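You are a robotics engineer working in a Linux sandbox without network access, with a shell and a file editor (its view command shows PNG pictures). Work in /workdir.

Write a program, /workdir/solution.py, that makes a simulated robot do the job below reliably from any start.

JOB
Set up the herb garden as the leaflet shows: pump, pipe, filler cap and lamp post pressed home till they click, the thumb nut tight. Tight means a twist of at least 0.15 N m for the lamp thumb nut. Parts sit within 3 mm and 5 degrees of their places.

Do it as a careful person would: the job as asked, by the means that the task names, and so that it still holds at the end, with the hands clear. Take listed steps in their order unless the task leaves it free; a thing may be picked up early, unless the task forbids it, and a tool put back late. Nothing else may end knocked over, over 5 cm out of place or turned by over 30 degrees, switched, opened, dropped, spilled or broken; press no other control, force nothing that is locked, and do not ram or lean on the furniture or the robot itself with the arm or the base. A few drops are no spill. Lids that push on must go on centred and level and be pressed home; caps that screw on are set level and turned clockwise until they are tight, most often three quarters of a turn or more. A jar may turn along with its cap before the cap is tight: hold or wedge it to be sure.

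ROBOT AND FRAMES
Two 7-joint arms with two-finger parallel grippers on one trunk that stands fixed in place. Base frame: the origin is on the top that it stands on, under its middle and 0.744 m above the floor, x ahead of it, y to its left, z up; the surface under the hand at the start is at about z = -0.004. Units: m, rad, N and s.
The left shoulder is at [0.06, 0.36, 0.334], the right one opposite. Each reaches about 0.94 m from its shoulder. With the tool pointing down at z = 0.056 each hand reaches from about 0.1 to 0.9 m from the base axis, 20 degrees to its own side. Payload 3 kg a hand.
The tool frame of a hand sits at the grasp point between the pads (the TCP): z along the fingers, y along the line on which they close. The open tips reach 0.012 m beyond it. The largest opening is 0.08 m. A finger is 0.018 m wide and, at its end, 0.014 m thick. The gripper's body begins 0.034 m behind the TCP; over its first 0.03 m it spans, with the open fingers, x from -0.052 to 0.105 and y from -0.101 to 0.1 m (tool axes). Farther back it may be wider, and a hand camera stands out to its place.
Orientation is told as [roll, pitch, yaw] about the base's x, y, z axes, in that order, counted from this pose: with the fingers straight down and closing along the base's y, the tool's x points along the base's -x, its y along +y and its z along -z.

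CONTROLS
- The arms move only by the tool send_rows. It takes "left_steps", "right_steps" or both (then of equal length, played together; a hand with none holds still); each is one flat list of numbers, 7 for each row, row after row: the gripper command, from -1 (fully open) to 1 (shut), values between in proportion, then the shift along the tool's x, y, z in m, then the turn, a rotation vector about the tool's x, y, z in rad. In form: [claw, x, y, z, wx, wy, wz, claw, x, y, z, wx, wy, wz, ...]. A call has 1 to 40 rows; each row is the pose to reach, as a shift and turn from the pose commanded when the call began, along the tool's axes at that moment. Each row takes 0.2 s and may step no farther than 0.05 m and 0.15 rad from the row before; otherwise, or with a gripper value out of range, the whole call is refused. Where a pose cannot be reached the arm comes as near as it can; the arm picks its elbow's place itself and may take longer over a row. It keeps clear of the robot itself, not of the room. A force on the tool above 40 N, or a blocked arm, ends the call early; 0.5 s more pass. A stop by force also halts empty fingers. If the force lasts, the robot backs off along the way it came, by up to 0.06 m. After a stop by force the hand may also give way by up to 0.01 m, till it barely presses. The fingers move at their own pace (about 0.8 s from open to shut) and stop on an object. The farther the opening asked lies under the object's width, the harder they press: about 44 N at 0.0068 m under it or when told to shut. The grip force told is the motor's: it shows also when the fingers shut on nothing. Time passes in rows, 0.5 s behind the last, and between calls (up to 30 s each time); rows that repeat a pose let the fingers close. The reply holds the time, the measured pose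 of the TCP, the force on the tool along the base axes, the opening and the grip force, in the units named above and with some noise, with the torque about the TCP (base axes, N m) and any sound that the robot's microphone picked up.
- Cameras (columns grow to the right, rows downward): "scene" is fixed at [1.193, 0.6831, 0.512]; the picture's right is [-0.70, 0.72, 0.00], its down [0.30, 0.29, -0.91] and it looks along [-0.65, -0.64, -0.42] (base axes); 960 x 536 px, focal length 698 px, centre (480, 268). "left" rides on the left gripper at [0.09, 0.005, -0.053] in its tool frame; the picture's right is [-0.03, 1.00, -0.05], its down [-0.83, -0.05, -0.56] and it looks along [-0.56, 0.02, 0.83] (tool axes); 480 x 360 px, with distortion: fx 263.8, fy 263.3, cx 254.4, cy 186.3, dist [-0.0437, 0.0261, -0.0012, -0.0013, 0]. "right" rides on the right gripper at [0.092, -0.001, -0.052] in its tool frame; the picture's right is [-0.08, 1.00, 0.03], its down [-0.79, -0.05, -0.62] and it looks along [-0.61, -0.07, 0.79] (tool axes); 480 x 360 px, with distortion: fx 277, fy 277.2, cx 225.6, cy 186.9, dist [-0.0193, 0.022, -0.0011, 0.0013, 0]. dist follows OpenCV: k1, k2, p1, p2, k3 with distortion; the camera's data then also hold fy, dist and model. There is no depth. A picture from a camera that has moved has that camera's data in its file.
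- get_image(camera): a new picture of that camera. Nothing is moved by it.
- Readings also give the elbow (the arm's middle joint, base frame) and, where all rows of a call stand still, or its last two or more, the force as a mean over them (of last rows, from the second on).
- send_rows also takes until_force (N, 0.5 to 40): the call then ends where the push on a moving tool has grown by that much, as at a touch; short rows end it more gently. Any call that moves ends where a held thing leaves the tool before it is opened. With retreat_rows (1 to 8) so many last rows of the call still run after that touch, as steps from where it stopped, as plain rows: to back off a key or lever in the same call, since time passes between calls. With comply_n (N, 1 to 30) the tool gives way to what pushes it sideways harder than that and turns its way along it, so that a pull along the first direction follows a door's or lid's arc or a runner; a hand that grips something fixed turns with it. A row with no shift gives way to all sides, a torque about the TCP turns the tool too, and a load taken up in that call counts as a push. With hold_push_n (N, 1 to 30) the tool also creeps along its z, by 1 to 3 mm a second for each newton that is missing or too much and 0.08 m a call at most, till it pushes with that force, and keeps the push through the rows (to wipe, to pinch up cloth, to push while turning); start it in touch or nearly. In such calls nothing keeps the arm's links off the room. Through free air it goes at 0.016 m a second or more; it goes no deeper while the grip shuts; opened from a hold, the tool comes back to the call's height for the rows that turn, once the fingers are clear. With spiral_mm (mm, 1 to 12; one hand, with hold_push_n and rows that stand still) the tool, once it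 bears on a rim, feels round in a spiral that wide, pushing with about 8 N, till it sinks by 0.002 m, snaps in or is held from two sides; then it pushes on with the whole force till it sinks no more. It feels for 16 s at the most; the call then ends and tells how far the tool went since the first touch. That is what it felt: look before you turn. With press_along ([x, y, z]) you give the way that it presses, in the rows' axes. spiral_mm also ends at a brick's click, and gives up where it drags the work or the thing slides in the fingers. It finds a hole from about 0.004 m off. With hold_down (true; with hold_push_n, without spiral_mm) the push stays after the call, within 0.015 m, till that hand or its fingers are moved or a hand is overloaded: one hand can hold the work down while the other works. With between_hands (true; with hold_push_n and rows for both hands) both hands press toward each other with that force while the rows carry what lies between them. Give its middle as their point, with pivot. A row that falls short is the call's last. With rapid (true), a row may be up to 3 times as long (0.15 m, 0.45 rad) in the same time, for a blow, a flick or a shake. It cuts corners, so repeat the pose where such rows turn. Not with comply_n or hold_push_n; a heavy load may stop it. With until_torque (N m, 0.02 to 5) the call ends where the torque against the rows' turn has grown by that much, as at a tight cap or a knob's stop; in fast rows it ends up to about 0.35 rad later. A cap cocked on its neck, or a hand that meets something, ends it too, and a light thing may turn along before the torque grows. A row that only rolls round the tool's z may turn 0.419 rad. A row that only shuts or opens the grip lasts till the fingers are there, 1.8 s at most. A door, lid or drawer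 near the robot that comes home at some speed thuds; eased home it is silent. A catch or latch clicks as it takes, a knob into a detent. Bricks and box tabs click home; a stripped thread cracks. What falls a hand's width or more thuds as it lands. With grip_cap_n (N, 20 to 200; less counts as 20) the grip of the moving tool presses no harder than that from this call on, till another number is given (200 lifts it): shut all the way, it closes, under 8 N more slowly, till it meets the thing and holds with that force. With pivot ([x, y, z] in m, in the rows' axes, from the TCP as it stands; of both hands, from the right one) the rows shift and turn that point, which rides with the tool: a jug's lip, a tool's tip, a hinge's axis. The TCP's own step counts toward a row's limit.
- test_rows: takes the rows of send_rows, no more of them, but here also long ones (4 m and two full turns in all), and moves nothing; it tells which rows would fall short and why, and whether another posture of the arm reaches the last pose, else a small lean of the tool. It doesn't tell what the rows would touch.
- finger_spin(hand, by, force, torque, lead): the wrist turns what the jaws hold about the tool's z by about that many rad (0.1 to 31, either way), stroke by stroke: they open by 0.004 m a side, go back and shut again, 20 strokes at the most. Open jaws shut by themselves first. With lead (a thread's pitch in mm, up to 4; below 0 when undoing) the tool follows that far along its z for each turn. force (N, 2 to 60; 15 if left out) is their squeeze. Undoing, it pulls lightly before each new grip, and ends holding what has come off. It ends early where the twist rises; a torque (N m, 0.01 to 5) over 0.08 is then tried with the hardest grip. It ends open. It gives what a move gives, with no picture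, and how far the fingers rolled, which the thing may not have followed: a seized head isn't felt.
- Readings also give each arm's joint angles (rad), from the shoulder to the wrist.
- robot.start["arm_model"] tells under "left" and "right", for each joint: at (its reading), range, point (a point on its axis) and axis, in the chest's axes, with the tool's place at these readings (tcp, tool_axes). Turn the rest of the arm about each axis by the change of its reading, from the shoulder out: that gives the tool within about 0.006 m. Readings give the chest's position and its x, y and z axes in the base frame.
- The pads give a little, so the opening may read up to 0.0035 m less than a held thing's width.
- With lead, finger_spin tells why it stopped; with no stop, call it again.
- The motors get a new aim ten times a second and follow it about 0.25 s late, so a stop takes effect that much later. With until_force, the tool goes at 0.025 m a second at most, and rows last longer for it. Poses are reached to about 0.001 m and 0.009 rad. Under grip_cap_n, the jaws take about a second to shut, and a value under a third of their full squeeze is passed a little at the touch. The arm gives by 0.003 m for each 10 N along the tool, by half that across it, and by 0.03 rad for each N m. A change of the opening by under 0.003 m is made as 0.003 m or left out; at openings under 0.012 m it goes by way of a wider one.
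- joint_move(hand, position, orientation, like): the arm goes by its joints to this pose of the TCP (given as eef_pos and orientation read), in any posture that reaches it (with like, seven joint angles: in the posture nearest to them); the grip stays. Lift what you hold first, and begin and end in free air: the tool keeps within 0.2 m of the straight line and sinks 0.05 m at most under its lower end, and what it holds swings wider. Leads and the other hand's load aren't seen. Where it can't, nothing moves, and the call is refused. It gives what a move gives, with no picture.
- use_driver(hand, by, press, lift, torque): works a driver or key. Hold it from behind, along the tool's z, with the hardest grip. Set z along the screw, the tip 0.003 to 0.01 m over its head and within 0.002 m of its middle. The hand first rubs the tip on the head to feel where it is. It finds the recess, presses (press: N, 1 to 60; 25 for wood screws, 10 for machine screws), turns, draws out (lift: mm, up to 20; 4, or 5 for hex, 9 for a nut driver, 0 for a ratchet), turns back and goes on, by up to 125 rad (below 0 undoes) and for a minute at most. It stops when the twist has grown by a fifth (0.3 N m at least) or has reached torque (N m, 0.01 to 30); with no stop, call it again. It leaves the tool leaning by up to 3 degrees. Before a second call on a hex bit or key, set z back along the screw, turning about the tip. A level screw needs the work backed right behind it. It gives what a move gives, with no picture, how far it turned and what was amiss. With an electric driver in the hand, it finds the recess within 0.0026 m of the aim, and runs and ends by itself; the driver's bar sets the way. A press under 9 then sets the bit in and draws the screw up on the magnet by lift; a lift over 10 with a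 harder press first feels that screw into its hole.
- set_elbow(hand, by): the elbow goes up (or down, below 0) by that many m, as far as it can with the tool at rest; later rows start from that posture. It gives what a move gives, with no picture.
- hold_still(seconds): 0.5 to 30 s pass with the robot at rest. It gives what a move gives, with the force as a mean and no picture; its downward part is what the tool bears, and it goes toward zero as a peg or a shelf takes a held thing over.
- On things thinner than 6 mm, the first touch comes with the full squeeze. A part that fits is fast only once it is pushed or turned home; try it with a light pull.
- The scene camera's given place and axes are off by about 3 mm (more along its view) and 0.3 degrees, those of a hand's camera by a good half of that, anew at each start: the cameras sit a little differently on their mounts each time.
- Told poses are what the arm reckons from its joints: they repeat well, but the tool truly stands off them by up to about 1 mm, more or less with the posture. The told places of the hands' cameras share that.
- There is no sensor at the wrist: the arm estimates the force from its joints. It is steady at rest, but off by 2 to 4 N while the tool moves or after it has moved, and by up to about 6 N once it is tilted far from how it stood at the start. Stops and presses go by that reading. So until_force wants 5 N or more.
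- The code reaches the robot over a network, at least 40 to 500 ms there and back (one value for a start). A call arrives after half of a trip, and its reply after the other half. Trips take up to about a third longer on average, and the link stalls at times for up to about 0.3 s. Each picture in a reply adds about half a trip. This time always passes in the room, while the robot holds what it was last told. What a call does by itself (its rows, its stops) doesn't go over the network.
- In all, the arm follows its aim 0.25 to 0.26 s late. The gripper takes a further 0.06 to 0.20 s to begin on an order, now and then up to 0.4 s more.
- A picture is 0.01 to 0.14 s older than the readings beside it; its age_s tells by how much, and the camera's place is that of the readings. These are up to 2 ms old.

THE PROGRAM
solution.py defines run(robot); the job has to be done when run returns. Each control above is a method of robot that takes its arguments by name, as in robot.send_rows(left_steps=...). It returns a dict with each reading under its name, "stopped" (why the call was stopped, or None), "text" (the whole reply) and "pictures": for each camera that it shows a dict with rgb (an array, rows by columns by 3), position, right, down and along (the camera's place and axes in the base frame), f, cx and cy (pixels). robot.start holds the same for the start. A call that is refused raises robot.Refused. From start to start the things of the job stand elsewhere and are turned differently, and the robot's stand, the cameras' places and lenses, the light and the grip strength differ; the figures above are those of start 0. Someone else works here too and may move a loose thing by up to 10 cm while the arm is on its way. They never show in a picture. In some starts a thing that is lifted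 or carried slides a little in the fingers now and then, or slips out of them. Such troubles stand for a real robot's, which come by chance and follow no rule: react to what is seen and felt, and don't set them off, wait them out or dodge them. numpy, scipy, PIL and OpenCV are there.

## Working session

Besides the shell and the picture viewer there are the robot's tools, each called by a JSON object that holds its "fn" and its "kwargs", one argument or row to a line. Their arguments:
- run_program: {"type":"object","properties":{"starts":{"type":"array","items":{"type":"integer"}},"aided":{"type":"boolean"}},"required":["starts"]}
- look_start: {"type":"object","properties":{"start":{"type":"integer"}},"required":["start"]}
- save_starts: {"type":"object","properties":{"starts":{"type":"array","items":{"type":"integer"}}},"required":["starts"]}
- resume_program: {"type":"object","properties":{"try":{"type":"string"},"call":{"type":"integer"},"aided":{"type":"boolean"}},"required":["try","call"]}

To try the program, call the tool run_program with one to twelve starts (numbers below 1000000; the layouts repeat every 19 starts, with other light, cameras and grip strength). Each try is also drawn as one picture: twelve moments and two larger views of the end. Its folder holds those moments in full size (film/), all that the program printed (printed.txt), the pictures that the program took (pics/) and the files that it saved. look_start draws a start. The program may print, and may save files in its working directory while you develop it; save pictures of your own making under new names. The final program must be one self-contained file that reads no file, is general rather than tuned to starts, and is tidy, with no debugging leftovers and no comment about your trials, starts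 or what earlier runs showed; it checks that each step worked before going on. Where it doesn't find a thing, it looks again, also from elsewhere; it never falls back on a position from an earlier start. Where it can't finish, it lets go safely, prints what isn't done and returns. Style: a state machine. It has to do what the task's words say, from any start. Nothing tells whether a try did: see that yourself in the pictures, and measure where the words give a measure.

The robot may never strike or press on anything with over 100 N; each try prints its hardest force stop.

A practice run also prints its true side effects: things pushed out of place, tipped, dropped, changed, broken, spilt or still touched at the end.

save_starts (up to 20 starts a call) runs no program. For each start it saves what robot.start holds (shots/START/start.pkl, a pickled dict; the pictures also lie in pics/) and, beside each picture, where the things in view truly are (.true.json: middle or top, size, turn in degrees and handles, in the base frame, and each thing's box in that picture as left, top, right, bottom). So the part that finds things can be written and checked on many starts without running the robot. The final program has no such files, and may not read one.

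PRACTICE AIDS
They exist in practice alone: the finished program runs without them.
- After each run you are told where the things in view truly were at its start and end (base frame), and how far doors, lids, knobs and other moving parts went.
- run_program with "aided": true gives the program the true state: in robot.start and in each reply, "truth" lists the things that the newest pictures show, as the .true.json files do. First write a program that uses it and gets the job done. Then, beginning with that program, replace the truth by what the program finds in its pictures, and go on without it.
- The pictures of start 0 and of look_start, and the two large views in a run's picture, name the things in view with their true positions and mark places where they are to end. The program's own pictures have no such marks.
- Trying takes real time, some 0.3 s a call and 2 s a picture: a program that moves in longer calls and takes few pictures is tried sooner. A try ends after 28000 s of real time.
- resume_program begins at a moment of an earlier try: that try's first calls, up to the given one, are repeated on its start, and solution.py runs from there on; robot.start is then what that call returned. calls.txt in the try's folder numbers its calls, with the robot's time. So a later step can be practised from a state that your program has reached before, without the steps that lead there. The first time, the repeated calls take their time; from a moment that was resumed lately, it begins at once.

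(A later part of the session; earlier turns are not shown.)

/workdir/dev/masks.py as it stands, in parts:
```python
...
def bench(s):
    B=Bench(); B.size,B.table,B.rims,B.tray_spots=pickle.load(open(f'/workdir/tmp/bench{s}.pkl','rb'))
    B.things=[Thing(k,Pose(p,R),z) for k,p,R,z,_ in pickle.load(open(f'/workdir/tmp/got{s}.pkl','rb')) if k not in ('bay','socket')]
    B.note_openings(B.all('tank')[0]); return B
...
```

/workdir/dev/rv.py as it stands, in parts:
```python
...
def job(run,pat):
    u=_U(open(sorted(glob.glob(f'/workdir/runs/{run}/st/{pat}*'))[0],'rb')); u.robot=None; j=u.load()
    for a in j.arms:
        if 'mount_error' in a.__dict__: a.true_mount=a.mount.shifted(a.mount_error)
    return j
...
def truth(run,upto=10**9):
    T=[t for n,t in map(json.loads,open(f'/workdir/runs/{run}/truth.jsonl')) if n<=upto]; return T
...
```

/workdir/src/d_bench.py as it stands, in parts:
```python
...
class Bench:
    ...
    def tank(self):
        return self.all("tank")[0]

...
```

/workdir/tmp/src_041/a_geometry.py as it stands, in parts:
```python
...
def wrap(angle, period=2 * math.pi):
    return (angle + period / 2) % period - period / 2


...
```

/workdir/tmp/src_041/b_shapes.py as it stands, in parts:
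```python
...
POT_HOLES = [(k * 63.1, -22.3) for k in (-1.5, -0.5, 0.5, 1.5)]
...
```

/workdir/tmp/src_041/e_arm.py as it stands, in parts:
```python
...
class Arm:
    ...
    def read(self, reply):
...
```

```bash
cd /workdir && sed -n 1,330p src/g_job.py
```

```text
# --------------------------------------------------------------------------
# The job
# --------------------------------------------------------------------------

# The leaflet's steps: the part, what takes it, how high its foot comes in that, how deep
# it goes in, and how far short of that its catch or thread stops it (mm).
Step = collections.namedtuple("Step", "kind host foot depth catch")
STEPS = [
    Step("pump", "bay", 0, 11, 2.2),
    Step("pipe", "pump", PUMP_TOP, 9.4, 3),
    Step("deck", "tank", LEDGE, 20, 0),
    Step("pot", "pot hole", -38.9, 39.4, 0),
    Step("plug", "pot", 4.5, 45.5, 0),
    Step("dome", "pot", 41.2, 23, 0),
    Step("cap", "cap hole", -9, 9, 2.5),
    Step("gauge", "gauge hole", -56, 56, 0),
    Step("post", "socket", -35.1, 35.1, 2.5),
    Step("lamp", "post", SHOULDER, STUD_TOP - SHOULDER, 0),
    Step("nut", "lamp", COLLAR - 1.2, STUD_TOP - SHOULDER - COLLAR + 1.2, 6.2),
]
CLICKING = ("pump", "pipe", "cap", "post")

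# Where each hand looks from to cover its half of the bench: x, y to its own side, pitch.
SURVEY_STOPS = [(0.45, 0.42, 0.45), (0.68, 0.42, 0.35), (0.68, 0.14, 0.35), (0.48, 0.12, 0.45),
                (0.42, 0.25, 0.75)]

PECKS = np.vstack([np.zeros(3), 1.2 * circle(6), 2.4 * circle(9)]) * MM  # where a seat is felt for

PATIENCE = 10  # how often a state may come up for one part
HOPELESS = 200  # the cost of a part that cannot be taken
NUT_TRAVEL = 28  # the least that the nut turns on its way down
NUT_TORQUES = (0.25, 0.19)  # the second is for fingers that slip before the first
LAMP_LEAD = 0.02  # the lamp is set so far anticlockwise, as the nut drags it along
LAMP_ASKEW = 0.045  # beyond this angle it is turned back


class State(enum.Enum):
    SURVEY = "survey"
    SEEK = "seek"
    CHOOSE = "choose"
    APPROACH = "approach"
    GRASP = "grasp"
    HAND_OVER = "hand_over"
    SET_ASIDE = "set_aside"
    CARRY = "carry"
    INSERT = "insert"
    PRESS = "press"
    TIGHTEN = "tighten"
    CHECK = "check"
    INSPECT = "inspect"
    ALIGN = "align"
    RECOVER = "recover"
    FINISH = "finish"
    END = "end"


class Job:
    """The state machine. Each state is a method that returns the next state."""

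    def __init__(self, robot):
        self.robot = robot
        self.arms = [Arm(robot, side) for side in SIDES]
        self.bench = Bench()
        self.todo = [step for step in STEPS for _ in range(KIT[step.kind])]
        self.state, self.done, self.alignments = State.SURVEY, [], 0
        self.arm, self.part, self.host, self.choice = self.arms[0], None, None, None
        self.seated, self.purpose, self.pictures = None, None, {}
        self.visits, self.failures, self.cleared = collections.Counter(), [], []

    def run(self):
        while self.state is not State.END:
            self.visits[self.state] += 1
            if self.visits[self.state] > PATIENCE:
                self.state = State.FINISH
            try:
                self.state = getattr(self, self.state.value)()
            except (Trouble, self.robot.Refused) as trouble:
                print(f"{self.state.value}: {trouble}")
                if self.choice:
                    self.failures.append(self.choice.tool)
                self.state = State.END if self.state is State.FINISH else State.RECOVER

    @property
    def step(self):
        return self.todo[0]

    @property
    def other(self):
        return self.arms[self.arm is self.arms[0]]

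    def seat(self, host):
        axis = EZ if host.kind == "lamp" else host.pose.R[:, 2]  # the loose lamp droops on its post
        lead = rot(EZ * LAMP_LEAD * (self.step.kind == "lamp"))
        return Pose(host.pose.p + axis * self.step.foot * host.size * MM, self.bench.tank.pose.R @ lead)

    def park(self, arm):
        if norm(arm.pose.p - arm.home.p) > 0.02:
            arm.travel(arm.home, self.bench.obstacles())

    def use(self, arm):
        self.arm = arm
        self.park(self.other)

    def resume(self):
        """The state in which to go on after a trouble."""
        holders = [arm for arm in self.arms if arm.load]
        if not holders:
            return State.CHOOSE
        self.use(holders[0])
        would_topple = self.part.kind == "post" and self.purpose is State.CARRY
        return State.SET_ASIDE if self.visits[self.purpose] % 3 == 2 and not would_topple else self.purpose

    def fasten(self):
        """The state that follows once a part is in its seat."""
        if self.step.kind == "nut":
            return State.TIGHTEN
        return State.PRESS if self.arm.clicks < 0 else State.CHECK

    def lost(self):
        """How many things of each kind have to be found."""
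        held = collections.Counter(arm.load.kind for arm in self.arms if arm.load)
        return self.bench.missing() - held

    def is_in_seat(self, part, host):
        x, y, z = part.pose.p - self.seat(host).p
        return math.hypot(x, y) < 3 * MM and z < (self.step.catch + 2.5) * MM and part.pose.tilt < 0.09

    def shortfall(self):
        """How far the part in the fingers stands above its seat."""
        return self.arm.pose.p[2] - self.seated.p[2]

    def lamp_error(self):
        return wrap(self.bench.all("lamp")[0].pose.yaw - self.bench.tank.pose.yaw)

    def leave(self, pose):
        self.part.pose = pose
        self.bench.things.append(self.part)
        self.arm.rise(0.05)

    # States

    def survey(self):
        """Looks over the whole bench with both hands."""
        bench, self.pictures = self.bench, {arm: [] for arm in self.arms}
        for arm in self.arms:
            self.use(arm)
            if not arm.load:
                arm.set_opening(WIDE_OPEN)
            for x, y, pitch in SURVEY_STOPS:
                yaw = arm.sign * (0, 0, 0.5, -0.7, -1.3)[self.visits[State.SURVEY] % 5]
                arm.travel(Pose((x, y * arm.sign, 0.31), downward(yaw, pitch)), bench.obstacles())
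                self.pictures[arm].append(arm.picture())
        if not bench.size:
            self.calibrate()
            plan = self.plan()
            bench.search(plan, bench.missing())
            bench.trace_trays(plan.views)
        else:
            bench.doubt(self.plan().views)
        return State.SEEK if self.lost() else self.resume()

    def seek(self):
        """Looks over the garden too, for parts that were moved or have fallen, perhaps into their seat."""
        bench = self.bench
        for arm in reversed(self.arms):
            for aside in (0, 0.12 * arm.sign):
                self.look_both_ways(arm, bench.tank.pose.p + aside * EY, bench.obstacles())
        plan = self.plan()
        if self.host and self.lost()[self.step.kind]:
            part = Thing(self.step.kind, self.seat(self.host), bench.size, fallen=True)
            part = best_fit([part.at(part.pose.shifted(EZ * high)) for high in (0, self.step.catch * MM)],
                            plan.views, [.001, .001, .001, .02, .02, .02, 0], 2 * MM, bench.besides(None), coloured=True)
            if part.score > 0.5:
                bench.note(part)
        bench.search(plan, self.lost(), fallen=True)
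        return self.resume()

    def choose(self):
        """Takes the easiest part of the step next; parts and seats are paired from right to left."""
        if not self.todo:
            return State.INSPECT
        parts = sorted(self.bench.all(self.step.kind, False), key=lambda part: part.middle[1])
        parts = [part for part in parts if not part.doubted] or parts
        parts = [part for part in parts if part.foot > self.bench.table + 2 * TRAY_RIM] or parts
        hosts = sorted((host for host in self.bench.all(self.step.host) if (self.step, host) not in self.done),
                       key=lambda host: host.pose.p[1])
        if not parts:
            raise Trouble(f"no {self.step.kind} is to be seen")
        pairs = [pair for pair in itertools.product(parts, hosts) if self.is_in_seat(*pair)] or zip(parts, hosts)
        costs = {pair: self.difficulty(*pair) for pair in pairs}
        self.part, self.host = min(costs, key=costs.get)
        if min(costs.values()) == HOPELESS:
            self.part, self.host = self.blocker(self.part, self.host), None
        return State.APPROACH

    def approach(self):
        """Looks at the part from afar and from near, as it may have been moved."""
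        part, bench, views = self.part, self.bench, []
        unsure = len(rests(part.kind, part.fallen)) > 1
        for distance in (0.15, 0.05):
            choices = self.choices(part, self.host, self.choice if views else None)
            if not choices or views and choices[0].cost > self.choice.cost + 12:
                return State.CHOOSE
            self.choice = self.reachable(choices)
            viewpoint = self.choice.tool.back(distance)
            if not views and (unsure or not self.arm.reaches(viewpoint)):
                viewpoint = self.lookout(part.middle)  # which way it lies is told best from above
            self.arm.set_opening(max(self.choice.opening, 0 if views else 0.06))
            self.arm.travel(viewpoint, bench.obstacles())
            views.append(self.arm.look())
            if not self.review(views[-1], part):
                return State.CHOOSE
            seen = bench.settle(part, views, bench.besides(part), 0.3 * MM if len(views) == 1 else 1 * MM)
            if unsure and len(views) > 1:
                seen = bench.likeliest_rest(seen, views, bench.besides(part))
            before, part.pose = part.pose, min(seated_poses(part.kind, seen.pose), key=part.pose.angle_to)
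            if part.pose.angle_to(before) > 0.4:
                return State.CHOOSE
        return State.GRASP

    def grasp(self):
        arm, part, grip = self.arm, self.part, self.choice.grip
        shallower = min(len(self.failures), 2) * MM * (grip.style == "fit")  # to clear a flange
        tool = (part.pose @ grip.pose).back(shallower)
        arm.move(tool.back(0.035))
        if arm.feel(tool):
            short = norm(arm.pose.p - tool.p)
            if short > 5 * MM:
                raise Trouble(f"the fingers met something above the {part.kind}")
            arm.move(arm.pose.back(1 * MM))
        self.take(arm, part, grip)
        self.bench.things.remove(part)
        self.purpose = self.choice.use
        if self.host and self.is_in_seat(part, self.host):
            self.seated = arm.pose.shifted(EZ * (self.seat(self.host).p - part.pose.p))
            return self.fasten()
        arm.rise(0.05)
        return self.purpose

    def hand_over(self):
        """One hand holds a part out beside the garden, and the other takes it by its top."""
        giver, taker = self.arm, self.other
        obstacles = self.bench.obstacles()
        grips = list(end_grips(giver.load, [0], "top"))
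        pitch = -math.acos((giver.load.pose @ grips[0].pose).R[2, 2].clip(-1, 1)) / 2
        place = Pose((0.52, np.clip(self.bench.tank.pose.p[1] + 0.2 * giver.sign, -0.24, 0.24), 0.34))
        bearing = np.mean([arm.polar(place)[0] for arm in self.arms])
        meeting, facing = (Pose(place.p, downward(bearing - arm.sign * math.pi / 2, pitch)) for arm in (taker, giver))
        offers = {grip: meeting @ (giver.load.pose @ grip.pose).inv() for grip in grips}
        fingers = fingers_shape(giver.width).skin * MM
        grip = min(offers, key=lambda grip: facing.angle_to(offers[grip])
                   + crowding(giver.load.pose @ grip.pose, grip.width, fingers))
        giver.travel(offers[grip], obstacles)
        part = giver.load.at(giver.pose @ giver.load.pose)
        taker.set_opening(0.06)
        taker.travel((part.pose @ grip.pose).back(0.13), obstacles)
        views = []
        for distance, aside in ((0.09, 0.0), (0.04, 0.03)):
            taker.move(part.pose @ grip.pose @ Pose((aside, 0, -distance)))
            views.append(self.watch(taker, giver))
            part = fit(part, views, [.002, .002, .002, .01, .05, .01, 0], holder=giver.pose)
        if not believed(part.kind, part.score):
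            raise Trouble(f"the {part.kind} is not where the fingers took it")
        taker.set_opening(grip.width + 0.016)
        taker.move((part.pose @ grip.pose).back(0.03))
        taker.feel(part.pose @ grip.pose)
        self.take(taker, part, grip)
        self.part.pose, self.purpose = Pose((*self.part.middle[:2], self.part.foot)), State.CARRY
        giver.let_go(0.02)
        giver.move(giver.pose.back(0.1))
        self.use(taker)
        return State.CARRY

    def set_aside(self):
        """Puts the part down where it can be taken better, or is out of the way."""
        arm, tool = self.arm, self.aside_tool()
        arm.travel(tool.shifted(EZ * 0.02), self.bench.obstacles())
        arm.feel(tool.shifted(-EZ * (0.5 if self.part.kind == "plug" else 5) * MM), 1.5 * MM)
        pose = arm.pose @ arm.load.pose
        if self.choice.grip.style == "right":
            pose = resting(self.part, UPRIGHT, *pose.p[:2], self.bench.table + TRAY_FLOOR).pose
        arm.let_go(RELEASE[self.part.kind])
        self.leave(pose)
        self.cleared.append(self.part)
        return State.CHOOSE

    def carry(self):
        """Brings the part over its seat, and measures both from two heights."""
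        arm, step, bench = self.arm, self.step, self.bench
        obstacles = bench.obstacles()
        _, turn = self.best_seating(arm, arm.load, arm.width, self.host, obstacles)
        views = []
        for lift in (0.10, 0.015):
            tool = self.seating_tool(turn).shifted(EZ * (step.depth * bench.size * MM + lift))
            if step.kind == "deck" and not views:
                tool = tool.shifted(self.seat(self.host).R @ (0, -0.15, 0.08))  # to see past the deck
            elif not views:  # a camera that is tipped up has to stand back
                tool = tool.shifted(tool.R[:, 0] * (1, 1, 0) * 0.18 * max(-tool.R[2, 0], 0))
            arm.travel(tool, obstacles)
            views.append(arm.look())
            self.measure_load(views)
            self.measure_host(views)
        self.seated = self.seating_tool(turn)
        return State.INSERT

    def insert(self):
        """Lowers the part into its seat. Where it bears too early, it is lifted and tried a little aside."""
        arm, step = self.arm, self.step
        arm.move(self.seated.shifted(EZ * (step.depth * self.bench.size + 5) * MM))
        for count, aside in enumerate(PECKS):
            seated, height = self.seated.shifted(aside), self.shortfall() + 3 * MM
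            if count:
                arm.rise(3 * MM)
                arm.move(seated.shifted(EZ * height))
            for force in (6, 8) if count else (6, 8, 11):
                self.lower(seated, force)
                # The more it has been tried, the likelier the part is in, and only hangs low in the fingers.
                if self.shortfall() < (step.catch + 0.24 * force + 0.15 * count) * MM:
                    return self.fasten()
        raise Trouble(f"the {step.kind} did not go into its seat")

    def press(self):
        """Presses the part home till it clicks."""
        arm, before = self.arm, self.arm.snaps
        for push, force in ((arm.press, 22), (arm.press, 30), (arm.press, 37), (arm.bear_down, 30)):
            if arm.snaps == before:
                push(force)
        if arm.snaps == before and self.shortfall() > 1 * MM:
            raise Trouble(f"the {self.step.kind} did not click")
        return State.CHECK
```

```bash
cd /workdir && sed -n 331,660p src/g_job.py
```

```text
    def tighten(self):
        """Runs the nut down till it is tight on the lamp. Where it binds too early, it is backed off."""
        arm, turned = self.arm, 0
        for _ in range(14):
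            torque = NUT_TORQUES[turned > 2 * NUT_TRAVEL]
            angle, tight = arm.screw(np.clip(2 * math.pi * self.shortfall() / MM / THREAD_PITCH + 5, 5, 25), torque)
            turned += angle
            if tight and (turned > NUT_TRAVEL or self.shortfall() < 2 * MM):
                return State.CHECK
            if tight:
                turned += arm.screw(-math.pi, torque)[0]
            elif self.shortfall() < -1 * MM:
                arm.rise(-self.shortfall())  # keeps the fingertips off the lamp
        raise Trouble("the nut did not come tight on the lamp")

    def check(self):
        """Lets go and sees that the part sits in its place, if need be from other sides."""
        arm, part, bench, seat = self.arm, self.part, self.bench, self.seat(self.host)
        load, drift = arm.load, (arm.pose.p - self.seated.p) * (1, 1, 0)
        arm.let_go(RELEASE[part.kind])
        if arm.clicks < 0 and load and self.visits[State.PRESS] < 3:
            arm.shut(FIRM)
            arm.load = load
            return State.PRESS
        self.leave(seat)
        lean = 0.02 * (part.kind in ("post", "lamp"))
        part.fitted, aside = True, -math.copysign(0.9, arm.polar(arm.aim)[5])
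        for turn, reach in ((0, 3 * MM), (aside, 4 * MM), (aside, 8 * MM)):
            if turn:
                arm.let_go(WIDE_OPEN)
                arm.travel(arm.aim.turned(rot(EZ * turn), seat.p).shifted(EZ * 0.05), bench.obstacles())
            seen = fit(part.at(seat.shifted(drift)), [arm.look()], [reach / 3, reach / 3, .0003, lean, lean, .02, 0],
                       reach, bench.besides(part), coloured=not lean)
            if believed(part.kind, seen.score):
                part.pose = seen.pose if lean else seat
                bench.note_openings(part)
                self.done.append((self.todo.pop(0), self.host))
                self.visits, self.failures, self.cleared = collections.Counter(), [], []
                return State.CHOOSE
        part.fitted, part.doubted = False, True
        raise Trouble(f"the {part.kind} does not sit in its place")

    def inspect(self):
        """Measures from above how the lamp stands against the tank, now that the nut is tight."""
        arm, bench, lamp = self.arm, self.bench, self.host
        arm.travel(self.lookout(lamp.middle), bench.obstacles())
        views = [arm.look()]
        tank = self.locate(bench.tank, views, [.003, .003, 0, 0, 0, .02, 0])
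        guesses = [lamp.at(Pose(lamp.pose.p, rot(EZ * yaw) @ tank.pose.R)) for yaw in np.linspace(-0.1, 0.04, 8)]
        seen = best_fit(guesses, views, [.002, .002, .001, 0, 0, .02, 0], 3 * MM, bench.besides(lamp))
        if not believed(lamp.kind, seen.score):
            raise Trouble("the lamp is not to be seen on its post")
        bench.move(bench.tank, tank.pose)
        lamp.pose = seen.pose
        if abs(self.lamp_error()) < LAMP_ASKEW:
            return State.FINISH
        print(f"The lamp stands {abs(math.degrees(self.lamp_error())):.1f} degrees askew")
        return State.ALIGN if self.alignments < 2 else State.FINISH

    def align(self):
        """Turns the lamp back by its arm, and returns to the nut to try it again."""
        arm, lamp, obstacles = self.arm, self.host, self.bench.obstacles()
        self.alignments += 1
        grip = next(end_grips(lamp, [0], "top"))
        tool = min((lamp.pose @ grip.pose @ Pose(R=rot(EZ * spin)) for spin in (0, math.pi)),
                   key=lambda tool: arm.strain(tool, obstacles))
        arm.set_opening(grip.width + 20 * MM)
        arm.travel(tool.back(0.04), obstacles)
        arm.feel(tool)
        self.take(arm, lamp, grip)
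        arm.load = None  # it stays on its post whatever happens
        arm.move(tool.turned(rot(EZ * (LAMP_LEAD - self.lamp_error())), lamp.pose.p))
        arm.let_go(20 * MM)
        arm.rise(0.05)
        arm.travel(self.seated.back(0.03), obstacles)
        arm.feel(self.seated)
        self.bench.things.remove(self.part)
        self.todo.append(self.done.pop()[0])
        return State.TIGHTEN

    def recover(self):
        """Draws the hands back, keeping what they hold, for a new look at the bench."""
        for arm in sorted(self.arms, key=lambda arm: bool(arm.load)):
            arm.relax()
            if not arm.load:
                arm.let_go()
            if norm(arm.pose.p - arm.home.p) > 0.02:
                arm.draw_back()
        return State.SURVEY

    def finish(self):
        """Puts down what is still held, clears the hands and tells what is left undone."""
        if self.todo:
            print("Not done:", ", ".join(step.kind for step in self.todo))
        for arm in sorted(self.arms, key=lambda arm: bool(arm.load)):
            if arm.load:
                self.arm = arm
                self.set_aside()
            self.park(arm)
        return State.END

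    def lower(self, seated, force):
        """Goes down gently past the mouth of the seat and onto its bottom."""
        step = self.step
        beyond = 1 if step.kind == "plug" else 5
        for height, pace in np.array([(step.depth * self.bench.size - 6, 1.5), (7, 3), (-beyond, 1.5)]) * MM:
            if self.shortfall() > height + 1 * MM and self.arm.feel(seated.shifted(EZ * height), pace, force):
                break

    # Planning

    def choices(self, part, host, former=None, pitches=PITCHES, without=None):
        """The ways to pick a part up, the best first. With no host, it is only to be set aside."""
        obstacles = self.bench.obstacles(part, without)
        nearby = obstacles[np.abs(obstacles - part.middle)[:, :2].max(1) < 0.28]
        onward, found = {}, []
        for grip in grips_of(part, pitches):
            tool = part.pose @ grip.pose
            if lowest_of_hand(tool) < self.bench.table + TRAY_RIM or former and tool.angle_to(former.tool) > 0.6:
                continue
            crowd, opening = min((crowding(tool, grip.width + extra, nearby, True) + cost, grip.width + extra)
                                 for extra, cost in ((14 * MM, 0), (7 * MM, 1.5)))
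            if crowd == math.inf:
                continue
            crowd += sum(12 * ramp(norm(tool.p - failed.p) / 0.03 + tool.angle_to(failed), 1, 0)
                         for failed in self.failures)
            for arm in [former.arm] if former else self.arms:
                cost, use = 0 if grip.style == "right" else 15, State.SET_ASIDE
                if host and grip.style == "pass":
                    cost, use = 0, State.HAND_OVER
                elif host and grip.style == "fit" and not (part.kind == "nut" and grip.cost):
                    key = arm.side, round(grip.pose.R[2, 0], 2), round(grip.pose.yaw, 2) * (part.kind in SYMMETRY)
                    if key not in onward:
                        onward[key] = self.best_seating(arm, part.at(grip.pose.inv()), grip.width, host, obstacles)
                    if onward[key][0] < 35:
                        cost, use = onward[key][0], State.CARRY
                cost += grip.cost + crowd + arm.strain(tool, obstacles)
                if cost < math.inf:
                    found.append(Choice(cost, arm, grip, tool, opening, use))
        return sorted(found, key=lambda choice: choice.cost)

    def difficulty(self, part, host, **limits):
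        return min((choice.cost for choice in self.choices(part, host, **limits)), default=HOPELESS)

    def blocker(self, part, host):
        """The loose neighbour that is best taken out of the way of a part."""
        kinds = [step.kind for step in STEPS]
        nearest = cKDTree(part.skin()[:, :2])
        gaps = {thing: nearest.query(thing.skin()[:, :2])[0].min()
                for thing in self.bench.besides(part)
                if thing.kind in kinds and not thing.fitted and thing not in self.cleared}
        costs = {thing: self.difficulty(thing, None) for thing in sorted(gaps, key=gaps.get)[:4] if gaps[thing] < 0.11}
        costs = {thing: cost + self.difficulty(part, host, without=thing) + 100 * gaps[thing]
                 for thing, cost in costs.items() if cost < HOPELESS}
        if not costs:
            raise Trouble(f"there is no way to take the {part.kind}")
        return min(costs, key=costs.get)

    def reachable(self, choices):
        for choice in choices:
            self.use(choice.arm)
            if choice.arm.reaches(choice.tool.back(0.06), choice.tool, choice.tool.shifted(EZ * 0.12)):
                return choice
        raise Trouble(f"the {self.part.kind} is out of reach")

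    def lookout(self, point):
        """A pose near the chosen grip from which the camera looks straight down on a point."""
        arm, obstacles, costs = self.arm, self.bench.obstacles(), {}
        for yaw, height in itertools.product(np.arange(12) * math.pi / 6, (0.21, 0.27, 0.4)):
            axes = downward(yaw, 0.35)
            tool = Pose(point + EZ * height - axes @ arm.mount.p, axes)
            if room(tool, WIDE_OPEN, obstacles).min() > 0.02:
                costs[tool] = arm.strain(tool, obstacles) + 50 * height + tool.angle_to(self.choice.tool)
        for tool in sorted(costs, key=costs.get):
            if costs[tool] < math.inf and arm.reaches(tool):
                return tool
        return self.choice.tool.back(0.06)

    def aside_tool(self):
        """Where to put the load down: on a tray, with room to take it again, else where it was."""
        arm, part, bench = self.arm, self.part, self.bench
        obstacles, options = bench.obstacles(), []
        nearest, rest = cKDTree(obstacles[:, :2]), part.pose.R
        if self.choice.grip.style == "right":
            rest = rot(unit(np.cross(rest[:, 2], EZ)) * RIGHTING[part.kind]) @ rest
        for (x, y), yaw in itertools.product(bench.free_spots(nearest), np.arange(24) * math.pi / 12):
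            there = resting(part, rest, x, y, bench.table + TRAY_FLOOR, yaw)
            if nearest.query(there.skin()[:, :2])[0].min() > 4 * MM:
                tool, way = there.pose @ arm.load.pose.inv(), norm(there.middle - part.middle)
                cost = arm.strain(tool, obstacles) + 3 * way + 30 * ramp(way, 0.16, 0.08) * (not self.host)
                if cost < math.inf:
                    cost += 6 * ramp(nearest.query((x, y))[0], 0.07, 0.02)
                    options.append((cost + crowding(tool, arm.width + RELEASE[part.kind] + 4 * MM, obstacles), tool, there))
        best, best_tool = math.inf, part.pose @ arm.load.pose.inv()
        for cost, tool, there in sorted(options, key=lambda option: option[0])[:40]:
            if best <= cost + 4:
                break
            cost += self.difficulty(there, self.host, pitches=[0]) if self.host else 0
            if cost < best:
                best, best_tool = cost, tool
        return best_tool

    def best_seating(self, arm, load, width, host, obstacles):
        """The cost of seating a load, and the part's best turn against its seat."""
        seat, tank = self.seat(host), self.bench.tank
        options = []
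        for turn in seated_poses(load.kind, Pose()):
            tool = seat @ turn @ load.pose.inv()
            cost = arm.strain(tool, obstacles)
            if cost < math.inf:
                cost += crowding(tool, width + RELEASE[load.kind] - 1 * MM, obstacles)
            if load.kind in ("pump", "pipe"):
                cost += 1 + tool.R[:, 0] @ tank.pose.R[:, 1]  # the tank's wall hides the seat
            options.append((cost, turn))
        return min(options, key=lambda option: option[0])

    def seating_tool(self, turn):
        return self.seat(self.host) @ turn @ self.arm.load.pose.inv()

    # Measuring

    def plan(self):
        return Plan([arm.view(picture) for arm in self.arms for picture in self.pictures[arm]], *WORK_AREA)

    def look_both_ways(self, arm, point, obstacles):
        self.use(arm)
        for yaw in (0, math.pi):
            arm.travel(Pose((*point[:2], 0.31), downward(yaw)), obstacles)
            self.pictures[arm].append(arm.picture())

    def calibrate(self):
        """Finds how the cameras truly sit, and with that the kit's size and the table's height."""
        for arm in self.arms:
            arm.calibrate(self.pictures[arm])
        tank, _ = find_tank_and_deck(self.plan())
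        for arm in reversed(self.arms):
            self.look_both_ways(arm, tank.pose.p, tank.skin())
            arm.calibrate_tilt(tank, self.pictures[arm][-2:])
        self.bench.set_up(*find_tank_and_deck(self.plan()))

    def review(self, view, wanted):
        """Brings the bench up to date with a view. Tells whether the wanted thing is where it was."""
        before = wanted.middle
        self.bench.doubt([view])
        if any(thing.doubted and norm(thing.middle - before) < 0.2 for thing in self.bench.things):
            self.bench.search(Plan([view], before[:2] - 0.24, before[:2] + 0.24), self.lost())
        if wanted.doubted:
            raise Trouble(f"the {wanted.kind} is gone")
        return norm(wanted.middle - before) < 5 * MM

    def take(self, arm, part, grip):
        """Closes the fingers, which centre and square the part, and notes it as the arm's load."""
        if part.kind == "plug":
            arm.shut(GENTLE, grip.width - SPONGE_PINCH)
        else:
            arm.shut(SQUEEZE[part.kind])
            if arm.width > grip.width:
                arm.shut(SQUEEZE[part.kind])
            if not -3.5 * MM < arm.width - grip.width < 1.4 * MM:
                raise Trouble(f"the fingers did not close on the {part.kind}")
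        arm.clicks = -(part.kind in CLICKING)
        held = arm.pose.inv() @ part.pose
        fingers = held @ grip.pose
        arm.load = part.at(held.turned(between(fingers.R[:, 1], EY), fingers.p).shifted(-fingers.p * EY))

    def watch(self, watcher, holder):
        view = watcher.look()
        view.blockers += [Thing("hand", holder.pose, 1),
                          Thing("fingers", holder.pose, 1, fingers_shape(holder.width))]
        return view

    def measure_load(self, views):
        """Sees how the part lies in the fingers, where it may have slid."""
        arm, view = self.arm, views[-1]
        load = view.blockers.pop()
        spin = 0.05 if load.kind == "pump" else 0.001
        seen = fit(load, [view], [.0001, .0002, .0003, 0, 0, spin, 0], 1.5 * MM, holder=view.tool)
        if load.kind == "post" and len(views) == 1:  # its swing shows at its foot while that is clear of the socket
            swung = [load.at(load.pose.turned(rot(view.tool.R[:, 1] * angle), view.tool.p))
                     for angle in np.linspace(-0.15, 0.15, 13)]
            seen = best_fit(swung, [view], [.0005, .0002, .002, .005, .02, .003, 0], 4 * MM, holder=view.tool)
        swings = [0] if load.kind == "nut" else [0, .05]  # the knurl is too vague to tell a swing
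        slides = [fit(load, [view], [across, .0002, .005, 0, swing, spin, 0], 8 * MM, holder=view.tool)
                  for swing in swings for across in (.0001, .002)]
        for slid in slides:
            if slid.score > seen.score + 0.12 + min(2 * slid.pose.angle_to(load.pose), 0.08):
                seen = slid
        view.blockers.append(seen)
        if max(thing.score for thing in (seen, *slides)) < 0.18:
            raise Trouble(f"the {seen.kind} is not in the fingers as it was")
        arm.load = seen.at(view.tool.inv() @ seen.pose)

    def measure_host(self, views):
        """Finds the garden as a whole, and then the very thing that takes the part."""
        bench, host, tank = self.bench, self.host, self.bench.tank
        lean = 0.01 * (host.kind in ("post", "lamp"))
        for piece in [] if lean or host.kind == "socket" else [*bench.all("deck", True), tank]:
            height = 0 if bench.all("pot", True) else 0.0005  # the pots hide the holes that tell it
            seen = self.locate(piece, views, [.003, .003, height, 0, 0, .02, 0])
            if believed(piece.kind, seen.score):
                bench.move(tank, seen.pose @ piece.pose.inv() @ tank.pose)
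                break
        if host.kind == "socket":  # its inner and outer edges are easily taken for each other
            guesses = [host.at(host.pose @ Pose(aside)) for aside in (np.zeros(3), *circle(4) * 4 * MM)]
            seen = best_fit(guesses, views, [.003, .003, 0, 0, 0, .01, 0], 3 * MM, bench.besides(host))
        else:
            seen = self.locate(host, views, [.001, .001, 0, lean, lean, .01, 0])
        if not believed(host.kind, seen.score):
            raise Trouble(f"the {host.kind} is not where it was")
        bench.move(host, seen.pose)

    def locate(self, thing, views, spread):
        near, far = (fit(thing, views, spread, reach, self.bench.besides(thing)) for reach in (2 * MM, 5 * MM))
        return far if far.score > near.score + 0.02 else near


def run(robot):
    Job(robot).run()
```

```bash
cd /workdir && for s in 106 110 111; do echo "== $s"; grep -h '!!' runs/043_start$s/log.txt | cut -c1-140; done
```

```text
== 106
!! DROP cap at (627,410,68)
!! TROUBLE the cap has slipped out
!! DROP gauge at (738,-156,127)
!! TROUBLE the gauge has slipped out
!! DROP gauge at (738,-156,127)
!! TROUBLE the gauge has slipped out
!! DROP gauge at (738,-155,247)
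!! TROUBLE the gauge has slipped out
!! DROP gauge at (668,-111,164)
!! TROUBLE the gauge has slipped out
!! DROP gauge at (686,-125,323)
!! TROUBLE the gauge has slipped out
!! TROUBLE the fingers met something above the gauge
!! TROUBLE the fingers met something above the gauge
!! DROP gauge at (708,196,209)
!! TROUBLE the gauge has slipped out
!! TROUBLE the gauge is gone
!! TROUBLE the gauge is gone
== 110
!! DROP plug at (625,283,114)
!! TROUBLE the plug has slipped out
!! DROP dome at (452,-274,234)
!! TROUBLE the dome has slipped out
!! DROP dome at (545,-199,323)
!! TROUBLE the dome has slipped out
!! TROUBLE there is no way to take the dome
!! TROUBLE there is no way to take the dome
!! TROUBLE there is no way to take the dome
!! TROUBLE there is no way to take the dome
!! TROUBLE there is no way to take the dome
!! TROUBLE there is no way to take the dome
!! TROUBLE there is no way to take the dome
!! TROUBLE there is no way to take the dome
!! TROUBLE there is no way to take the dome
== 111
!! DROP post at (683,228,61)
!! TROUBLE the post has slipped out
!! DROP post at (686,192,169)
!! TROUBLE the post has slipped out
!! DROP lamp at (563,222,61)
!! TROUBLE the lamp has slipped out
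!! DROP lamp at (565,221,55)
!! TROUBLE the lamp has slipped out
!! DROP nut at (598,113,65)
!! TROUBLE the nut has slipped out
!! DROP nut at (605,137,78)
!! TROUBLE the nut has slipped out
!! DROP nut at (658,117,54)
!! TROUBLE the nut has slipped out
!! DROP nut at (612,191,61)
!! TROUBLE the nut has slipped out
!! DROP nut at (455,109,359)
!! TROUBLE the nut has slipped out
!! DROP nut at (622,176,62)
!! TROUBLE the nut has slipped out
```

```bash
cd /workdir && cat dev/hooks.py; cat dev/verdict.py; ls runs/043_start111 | head -30; df -h /workdir | tail -1
```

```text
# ======================= development hooks (not in the final file) =======================
import sys as _sys, types as _types, pickle as _pickle, os as _os, time as _time, json as _json, traceback as _tb
_G=globals(); Thing.fallen=False; Shape.hollow=False; Shape.underside=None
class _P(_pickle.Pickler):
    def persistent_id(s,o):
        if isinstance(o,_Robot): return ('robot',)
        if isinstance(o,Shape):
            for k,v in SHAPES.items():
                if v is o: return ('shape',k)
        if isinstance(o,Step): return ('step',o.kind)
        if isinstance(o,State): return ('state',o.value)
        if isinstance(o,type) and _G.get(o.__name__) is o: return ('cls',o.__name__)
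class _U(_pickle.Unpickler):
    def persistent_load(s,i):
        return {'robot':lambda:s.robot,'shape':lambda:SHAPES[i[1]],'step':lambda:[t for t in STEPS if t.kind==i[1]][0],'state':lambda:State(i[1]),'cls':lambda:_G[i[1]]}[i[0]]()
_L=[None,0]
def _log(*a):
    if _L[0]: print(*a,file=_L[0],flush=True)
def _f(v,k=1,d=1): return '('+','.join(f'{x*k:.{d}f}' for x in v)+')'
class _Robot:
    def __init__(s,r): s._r=r; s.start=r.start; s.Refused=r.Refused; s.n=0; s.clock=r.start.get('clock',0); s.truth=None
    def __getattr__(s,name):
        fn=getattr(s._r,name)
        def call(**kw):
            s.n+=1; r=fn(**kw); s.clock=r.get('clock',s.clock); s.truth=r.get('truth',s.truth)
            if name=='get_image':
                _log(f'  {s.n} look',kw['camera'])
                if 'truth' in r: print(_json.dumps([s.n,r['truth']],default=str),file=open('truth.jsonl','a'))
                return r
            side=kw.get('hand') or ('left' if 'left_steps' in kw else 'right')
            opt={k:v for k,v in kw.items() if not k.endswith('steps') and k not in('rapid','press_along','hand','position','orientation','like')}
            extra=[l for l in r['text'].split('\n') if not l.startswith(('clock','left_','right_','chest','left joints','right joints','truth','stops so far'))]
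            if name=='test_rows':
                if 'every row' not in r['text']: _log(f'  {s.n} test',r['text'][:160])
                return r
            _log(f"  {s.n} t{s.clock:.0f} {side[0].upper()}{'' if name=='send_rows' else name} n{len(kw.get(side+'_steps',[]))//7} {opt or ''} p{_f(r[side+'_eef_pos'],1e3)} F{_f(r[side+'_contact_force'],1,0)} w{r[side+'_gripper_width']*1e3:.1f} g{r[side+'_grip_force']:.2g}",*(['>>']+extra if extra else []))
            return r
        return call
def _overlay(thing,views,others,name):
    ims=[]
    for v in views[-2:]:
        im=cv2.resize(v.rgb,None,fx=2,fy=2,interpolation=cv2.INTER_CUBIC)
        for q in v.edges_of(thing,others)[1]: cv2.circle(im,tuple(np.round(((q+.5)*2-.5)*4).astype(int).tolist()),4,(255,0,255),-1,cv2.LINE_AA,2)
        cv2.putText(im,f'{name} {thing.score:.2f}',(5,25),0,.8,(0,255,0),2); ims.append(im)
    cv2.imwrite(f'ov/{name}.jpg',ims[-1][...,::-1])
def _hook(robot):
    fit0=fit
    def fit_(thing,views,spread,reach=6*MM,others=(),holder=None,**kw):
        r=fit0(thing,views,spread,reach,others,holder,**kw)
        st=[f.name for f in _tb.extract_stack()]
        if not ({'search','find_tank_and_deck','calibrate','doubt','likeliest_rest','best_fit'}&set(st) and 'calibrate_tilt' not in st) and not (st[-2]=='measure_load' and reach>7*MM and r.score<_L[1]+.12):
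            if reach<7*MM: _L[1]=r.score
            fr=holder or Pose(thing.pose.p if thing.fitted else thing.middle); ch=r.pose@thing.pose.inv()
            _log(f'    fit {st[-2].replace("<genexpr>","host")} {thing.kind} s{r.score:.2f} d{_f((ch.out(fr.p)-fr.p)@fr.R,1e3)} a{_f(rotvec(ch.R)@fr.R,57.3)} -> p{_f(r.pose.p,1e3)} tilt{r.pose.tilt*57.3:.1f}')
            _overlay(r,views,others,f'{robot.n:04d}_{thing.kind}'+('b' if reach>7*MM else ''))
        return r
    _G['fit']=fit_
    best0=best_fit
    def best_(guesses,views,spread,reach=6*MM,others=(),**kw):
        r=best0(guesses,views,spread,reach,others,**kw)
        _log(f'    fit best {r.kind} s{r.score:.2f} d{_f(r.pose.p-np.mean([g.pose.p for g in guesses],0),1e3)} -> p{_f(r.pose.p,1e3)} tilt{r.pose.tilt*57.3:.1f}'); _overlay(r,views,others,f'{robot.n:04d}_{r.kind}')
        return r
    _G['best_fit']=best_
def run(robot):
    robot=_Robot(robot); _L[0]=open('log.txt','w'); _os.makedirs('ov',exist_ok=True); _os.makedirs('st',exist_ok=True); _hook(robot)
    cfg=_json.load(open('/workdir/dev/cfg.json'))
    if robot.clock>0:
        u=_U(open(cfg['resume'],'rb')); u.robot=robot; job=u.load(); robot.n=int(_os.path.basename(cfg['resume'])[:4])
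        for a in job.arms: a.__dict__.setdefault('easy_joints',[0.1,-0.1,0.05,2.2,0,1.0,0.2]); a.__dict__.setdefault('snaps',0); a.__dict__.setdefault('clicks',0); a.read({**robot.start,'heard':None})
        job.__dict__.setdefault('failures',[]); job.__dict__.setdefault('alignments',0); job.__dict__.setdefault('cleared',[])
    else: job=Job(robot)
    t0=_time.time()
    if cfg.get('drop'):
        rng=np.random.default_rng(int(abs(robot.start['left_eef_pos'][0])*1e6)+int(robot.start['pictures']['left']['rgb'].sum())%1000 if 'left' in robot.start.get('pictures',{}) else 1); plan={}; take0,send0=Job.take,Arm.send
        def take_(job,arm,part,grip):
            take0(job,arm,part,grip); plan.clear()
            if job.state is not State.ALIGN and rng.random()<cfg['drop'].get(part.kind,cfg['drop']['*']): plan.update(arm=arm,skip=int(rng.random()<.6 and job.state is State.GRASP))
        def send_(arm,poses,**o):
            if arm.load and plan.get('arm') is arm and o.get('rapid'):
                plan['skip']-=1
                if plan['skip']<0:
                    plan.clear(); k=int(rng.integers(1,max(4,int(len(poses)*cfg.get('early',1))))); poses=(list(poses)+[poses[-1]]*3)[:k+3]; rows=arm.rows(poses); v=rows[arm.side+'_steps']
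                    for i in range(k,k+3): v[7*i]=max(-1,1-2*(arm.width+.016)/.08)
                    _log(f'!! DROP {arm.load.kind} at {_f(poses[k+1].p,1e3,0)}'); arm.read(robot.send_rows(**rows,rapid=True)); arm.aim,arm.aim_trust=arm.pose,0
                    kind,arm.load=arm.load.kind,None; raise Trouble(f'the {kind} has slipped out')
            return send0(arm,poses,**o)
        Job.take,Arm.send=take_,send_
    for s in State:
        if hasattr(job,s.value):
            def wrap_(s=s,fn=getattr(Job,s.value)):
                def go(job):
                    kind=job.step.kind if job.todo else '-'
                    if s is State.CHOOSE and kind==cfg.get('stop'): return State.END
                    if s is State.RECOVER and cfg.get('halt'):
                        cfg['halt']-=1
                        if not cfg['halt']: return State.END
                    _P(open(f'st/{robot.n:04d}_{s.value}_{kind}.pkl','wb')).dump(job)
                    _log(f'{s.value.upper()} {kind} call {robot.n} t{robot.clock:.0f} wall{_time.time()-t0:.0f}')
                    if s is State.GRASP:
                        c=job.choice; tool=job.part.pose@c.grip.pose; _log(f'    choice {c.arm.side} cost{c.cost:.1f} {c.use.value} w{c.grip.width*1e3:.1f} open{c.opening*1e3:.0f} gc{c.grip.cost:.1f} tool{_f(tool.p,1e3)} polar{_f(c.arm.polar(tool),1,2)}')
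                    if s is State.INSERT: _log(f'    seated{_f(job.seated.p,1e3)} polar{_f(job.arm.polar(job.seated),1,2)} seat{_f(job.seat(job.host).p,1e3)}')
                    try: nxt=fn(job)
                    except (Trouble,robot.Refused) as e: _log('!! TROUBLE',e); raise
                    if s is State.SURVEY: _log(f'    size {job.bench.size:.3f} table {job.bench.table*1e3:.1f} missing {dict(job.bench.missing())}',*[_f(a.true_mount.p-a.mount.p,1e3)+_f(rotvec(a.mount.R.T@a.true_mount.R),57.3,2) for a in job.arms])
                    if s is State.SEEK: _log(f'    missing {dict(job.lost())} fallen',*[f'{t.kind}{_f(t.middle,1e3,0)}tilt{t.pose.tilt*57.3:.0f} s{t.score:.2f}' for t in job.bench.things if t.fallen and not t.fitted and not t.doubted])
                    return nxt
                return go
            setattr(Job,s.value,wrap_())
    job.run()
    _P(open(f'st/{robot.n:04d}_end.pkl','wb')).dump(job)
# dev/py dev/verdict.py 039 : errors of the parts against their places (level, z), from the last truth
exec(open('/workdir/dev/rv.py').read())
for f in sorted(glob.glob(f'/workdir/runs/{sys.argv[1]}_*/truth.jsonl')):
    r=f.split('/')[3]
    if not glob.glob(f'/workdir/runs/{r}/st/*end*'): continue
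    T=json.loads(open(f).readlines()[-1])[1]; g=lambda n:[t for t in T if n in t['name']]; j=job(r,'*end'); s=j.bench.size; R=j.bench.tank.pose.R
    tk=g('tank')[0]; o=np.array(tk['centre'])-R@(0,.0152*s,.0401*s); L=lambda t:(np.array(t['centre'])-o)@R*1e3; H=POT_HOLES
    N={'deck':[(0,0,84.8)],'pot':[(*h,62.3) for h in H],'plug':[(*h,71.3) for h in H],'dome':[(*h,98) for h in H],'gauge':[(-106.9,32.6,57.3)],'lamp':[(0,25.1,223.2)]}
    out=[]
    for k,P in N.items():
        e=[min((L(t)-np.array(p)*s for p in P),key=np.linalg.norm) for t in g(k)]
        out.append(f"{k} {max(map(np.linalg.norm,e)):.1f}/{max(t.get('tilt',0) for t in g(k)):.0f}" if e else k+' -')
    print(r,'|'.join(out),'yaw',(g('lamp')[0]['yaw']-tk['yaw']+180)%360-180 if e else '')
calls.txt
film
film.png
log.txt
ov
pics
printed.txt
solution.py
st
truth.jsonl
/dev/vda        252G   43G   39G  53% /
```

```bash
cd /workdir && cat dev/rv.py && cat > tmp/v2.py <<'E'
exec(open('/workdir/dev/rv.py').read())
np.set_printoptions(precision=1,suppress=True,linewidth=200)
for f in sorted(sum((glob.glob(f'/workdir/runs/{a}_*/truth.jsonl') for a in sys.argv[1:]),[])):
    r=f.split('/')[3]
    if not glob.glob(f'/workdir/runs/{r}/st/*end*'): continue
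    T=json.loads(open(f).readlines()[-1])[1]; g=lambda n:[t for t in T if n in t['name']]; j=job(r,'*end'); s=j.bench.size; R=j.bench.tank.pose.R
    tk=g('tank')[0]; o=np.array(tk['centre'])-R@(0,.0152*s,.0401*s); L=lambda t:(np.array(t['centre'])-o)@R*1e3; H=POT_HOLES
    N={'deck':[(0,0,84.8)],'pot':[(*h,62.3) for h in H],'dome':[(*h,98) for h in H]}
    out=[]
    for k,P in N.items():
        e=[min((L(t)-np.array(p)*s for t in g(k)),key=np.linalg.norm) for p in P]
        out.append(k+' '+' '.join('(%.1f,%.1f,%.1f)'%tuple(x) for x in e))
    print(r[4:],'%.2f'%s,'dy',g('deck')[0]['yaw']-tk['yaw'],'%.1f'%(wrap(j.bench.tank.pose.yaw-math.radians(tk['yaw']),math.pi/2)*57.3),'|'.join(out))
print(T[0],T[3])
E
dev/py tmp/v2.py 041 043
```

```text
# helpers: load job state + views of a run
import sys,glob,json,os,time; sys.path.insert(0,'/workdir')
src=''.join(open(f).read() for f in sorted(glob.glob('/workdir/src/*.py')))+open('/workdir/dev/hooks.py').read()
exec(compile(src,'sol','exec'),globals())
exec(open('/workdir/dev/env.py').read().split("np.set_printoptions",1)[1].split('\n',1)[1],globals())
from PIL import Image
np.set_printoptions(precision=2,suppress=True,linewidth=160)
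def job(run,pat):
    u=_U(open(sorted(glob.glob(f'/workdir/runs/{run}/st/{pat}*'))[0],'rb')); u.robot=None; j=u.load()
    for a in j.arms:
        if 'mount_error' in a.__dict__: a.true_mount=a.mount.shifted(a.mount_error)
    return j
def pics(run):
    calls=[l.split() for l in open(f'/workdir/runs/{run}/log.txt') if ' look ' in l]
    fs=[f for f in sorted(glob.glob(f'/workdir/runs/{run}/pics/*.png'),key=lambda f:int(os.path.basename(f).split('_')[0])) if 'scene' not in f][-len(calls):]
    return {int(c[0]):(c[2],f) for c,f in zip(calls,fs)}
def view(run,n,j,width=None):
    side,f=pics(run)[n]; arm=j.arms[side=='right']; arm.load=None
    if width: arm.width=width*MM
    return arm.view(loadpic(f))
def ov(run,name,size=(600,450)): return cv2.resize(np.array(Image.open(sorted(glob.glob(f'/workdir/runs/{run}/ov/{name}*'))[-1])),size,interpolation=cv2.INTER_AREA)
def pic(run,n,size=(480,360)):
    P=pics(run); return cv2.resize(np.array(Image.open(P[min(k for k in P if k>=n)][1]).convert('RGB')),size)
def film(run,k=-1,box=None): return np.array(Image.open(sorted(glob.glob(f'/workdir/runs/{run}/film/*.png'))[k]).convert('RGB').crop(box))
def truth(run,upto=10**9):
    T=[t for n,t in map(json.loads,open(f'/workdir/runs/{run}/truth.jsonl')) if n<=upto]; return T
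def fk(side,q):
    import pickle
    m=pickle.load(open('/workdir/shots/0/start.pkl','rb'))['arm_model'][side]; T=Pose((0,0,.334)); out=[]
    for a,p,ax,x in zip(m['at'],m['point'],m['axis'],q):
        out.append((T.out(p),T.R@ax)); T=T@Pose().turned(rot(np.array(ax)*(x-a)),np.array(p))
    return out,T.out(m['tcp'])
start100 0.99 dy 0.0 -0.4 deck (-0.2,0.6,-0.2)|pot (-0.8,-1.2,0.1) (-0.7,-0.4,0.1) (-0.4,-1.1,0.1) (-0.9,-1.3,0.1)|dome (-1.6,-0.6,0.8) (-0.7,-0.4,0.8) (0.1,-0.3,0.8) (-0.4,-0.4,0.8)
start105 1.04 dy 0.0 0.1 deck (0.1,0.0,-0.6)|pot (-0.3,-0.0,-0.2) (0.3,0.3,-0.2) (-0.4,0.1,-0.2) (-0.2,-0.5,-0.2)|dome (-0.3,-0.0,-0.4) (-0.1,-0.6,-0.4) (-0.4,0.1,-0.4) (-0.5,-1.4,-0.4)
start109 1.04 dy 0.0 0.3 deck (0.0,-1.3,-0.5)|pot (0.5,-1.8,-0.1) (0.3,-1.1,-0.1) (1.2,-1.3,-0.1) (0.0,-1.8,-0.1)|dome (-0.4,-2.9,-0.2) (0.4,-2.1,-0.2) (0.2,-1.4,-0.2) (-0.9,-1.9,-0.2)
start82 0.94 dy 0.0 0.1 deck (-0.8,0.1,-0.8)|pot (0.4,-1.6,0.2) (-0.5,-0.6,0.2) (0.7,-0.5,0.2) (-1.2,0.5,0.2)|dome (0.4,-1.6,-0.2) (-0.4,-1.6,-0.2) (-0.3,-0.5,-0.2) (-1.2,0.5,-0.2)
start84 0.97 dy 0.0 -0.3 deck (-0.7,0.8,0.5)|pot (-1.0,0.5,0.4) (-0.5,0.8,0.4) (0.1,0.2,0.4) (-1.4,0.5,0.4)|dome (-1.0,0.5,0.6) (-0.5,0.8,0.6) (0.1,0.2,0.6) (-1.4,1.5,0.6)
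start85 0.97 dy 0.0 -0.1 deck (0.3,0.8,-0.6)|pot (0.3,0.1,0.4) (0.9,-0.0,0.4) (1.5,-0.1,0.4) (1.0,-0.1,0.4)|dome (0.3,0.1,-0.4) (1.0,1.0,-0.4) (1.5,-0.1,-0.4) (0.0,-0.1,-0.4)
start87 0.97 dy 0.0 0.2 deck (-0.0,0.7,-0.3)|pot (0.8,0.8,0.5) (0.9,1.4,0.5) (1.0,1.9,0.5) (0.0,0.5,0.5)|dome (0.8,0.8,-0.0) (-0.1,1.4,-0.0) (1.0,1.9,-0.0) (0.0,0.5,-0.0)
start91 1.05 dy 1.0 0.3 deck (0.4,-0.3,-1.0)|pot (1.6,-1.3,-0.3) (0.0,-1.8,-0.3) (-0.2,-0.5,-0.3) (1.6,0.5,-0.3)|dome (1.4,-2.3,0.2) (0.2,-0.8,0.2) (-0.0,0.5,0.2) (1.4,-0.5,0.2)
start101 0.93 dy 0.0 0.1 deck (0.3,-0.8,-0.8)|pot (1.3,-1.6,0.3) (1.4,-0.5,0.3) (1.7,-0.4,0.3) (0.8,0.6,0.3)|dome (0.3,-1.7,-0.1) (1.4,-0.5,-0.1) (1.7,-0.4,-0.1) (1.8,0.7,-0.1)
start103 0.97 dy 0.0 -0.3 deck (-0.7,0.8,0.5)|pot (-2.0,-0.6,0.4) (0.5,0.8,0.4) (0.1,1.2,0.4) (-0.4,0.6,0.4)|dome (-2.0,-0.6,0.6) (0.5,0.8,0.6) (-0.9,2.2,0.6) (-1.4,0.6,0.6)
start104 0.97 dy 0.0 -0.3 deck (-0.7,-0.2,-0.6)|pot (-0.7,-1.0,0.4) (-1.1,-1.0,0.4) (-0.5,0.0,0.4) (-0.9,-0.9,0.4)|dome (-1.7,-1.0,-0.4) (-1.1,-1.0,-0.4) (-0.5,0.0,-0.4) (-0.9,-0.9,-0.4)
start106 0.97 dy 0.0 -0.1 deck (-1.0,0.8,-0.3)|pot (0.0,-0.4,0.5) (-1.0,0.4,0.5) (-0.9,1.2,0.5) (-0.9,2.0,0.5)|dome (0.0,-0.4,-0.1) (-0.9,1.4,-0.1) (-0.9,2.2,-0.1) (0.1,2.0,-0.1)
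start107 1.02 dy 0.0 0.1 deck (-0.5,0.4,-0.5)|pot (0.5,1.0,0.4) (-0.7,0.1,0.4) (0.2,-0.8,0.4) (-1.0,-0.7,0.4)|dome (0.5,-0.0,0.1) (-0.6,-0.9,0.1) (0.2,-1.8,0.1) (-2.0,-0.7,0.1)
start108 0.97 dy 0.0 -0.4 deck (-0.1,-0.5,-0.4)|pot (0.8,-0.0,0.4) (0.7,-0.3,0.4) (0.8,0.4,0.4) (0.4,-0.8,0.4)|dome (0.6,-1.0,0.7) (0.7,-0.3,0.7) (0.8,0.4,0.7) (0.6,0.1,0.7)
start110 1.05 dy 0.0 0.4 deck (0.3,-0.3,-0.9)|pot (-0.6,-0.8,-0.3) (0.1,-0.8,-0.3) (-1.2,-0.4,-0.3) (-0.6,-1.4,-0.3)|dome (-0.6,-0.8,0.3) (-0.7,0.4,0.3) (65.6,-1.4,0.3) (-0.6,-1.4,0.3)
start111 0.96 dy 0.0 -0.1 deck (-0.6,-1.2,0.2)|pot (-0.4,-1.9,0.7) (-0.7,-1.1,0.7) (-0.2,-3.2,0.7) (-0.7,-1.5,0.7)|dome (-1.3,-2.2,0.5) (-0.4,-2.1,0.5) (-0.4,-2.3,0.5) (-0.7,-1.5,0.5)
{'name': 'herb garden tank', 'centre': [0.41, -0.02, 0.03], 'size': [0.269, 0.152, 0.077], 'yaw': 74.0, 'tilt': 0, 'foot_top_z': [-0.008, 0.069]} {'name': 'seed plug', 'centre': [0.421, -0.118, 0.06], 'corners': [[0.424, -0.133, 0.089], [0.432, -0.108, 0.089], [0.418, -0.104, 0.089], [0.41, -0.128, 0.089]], 'top_z': 0.089}
```

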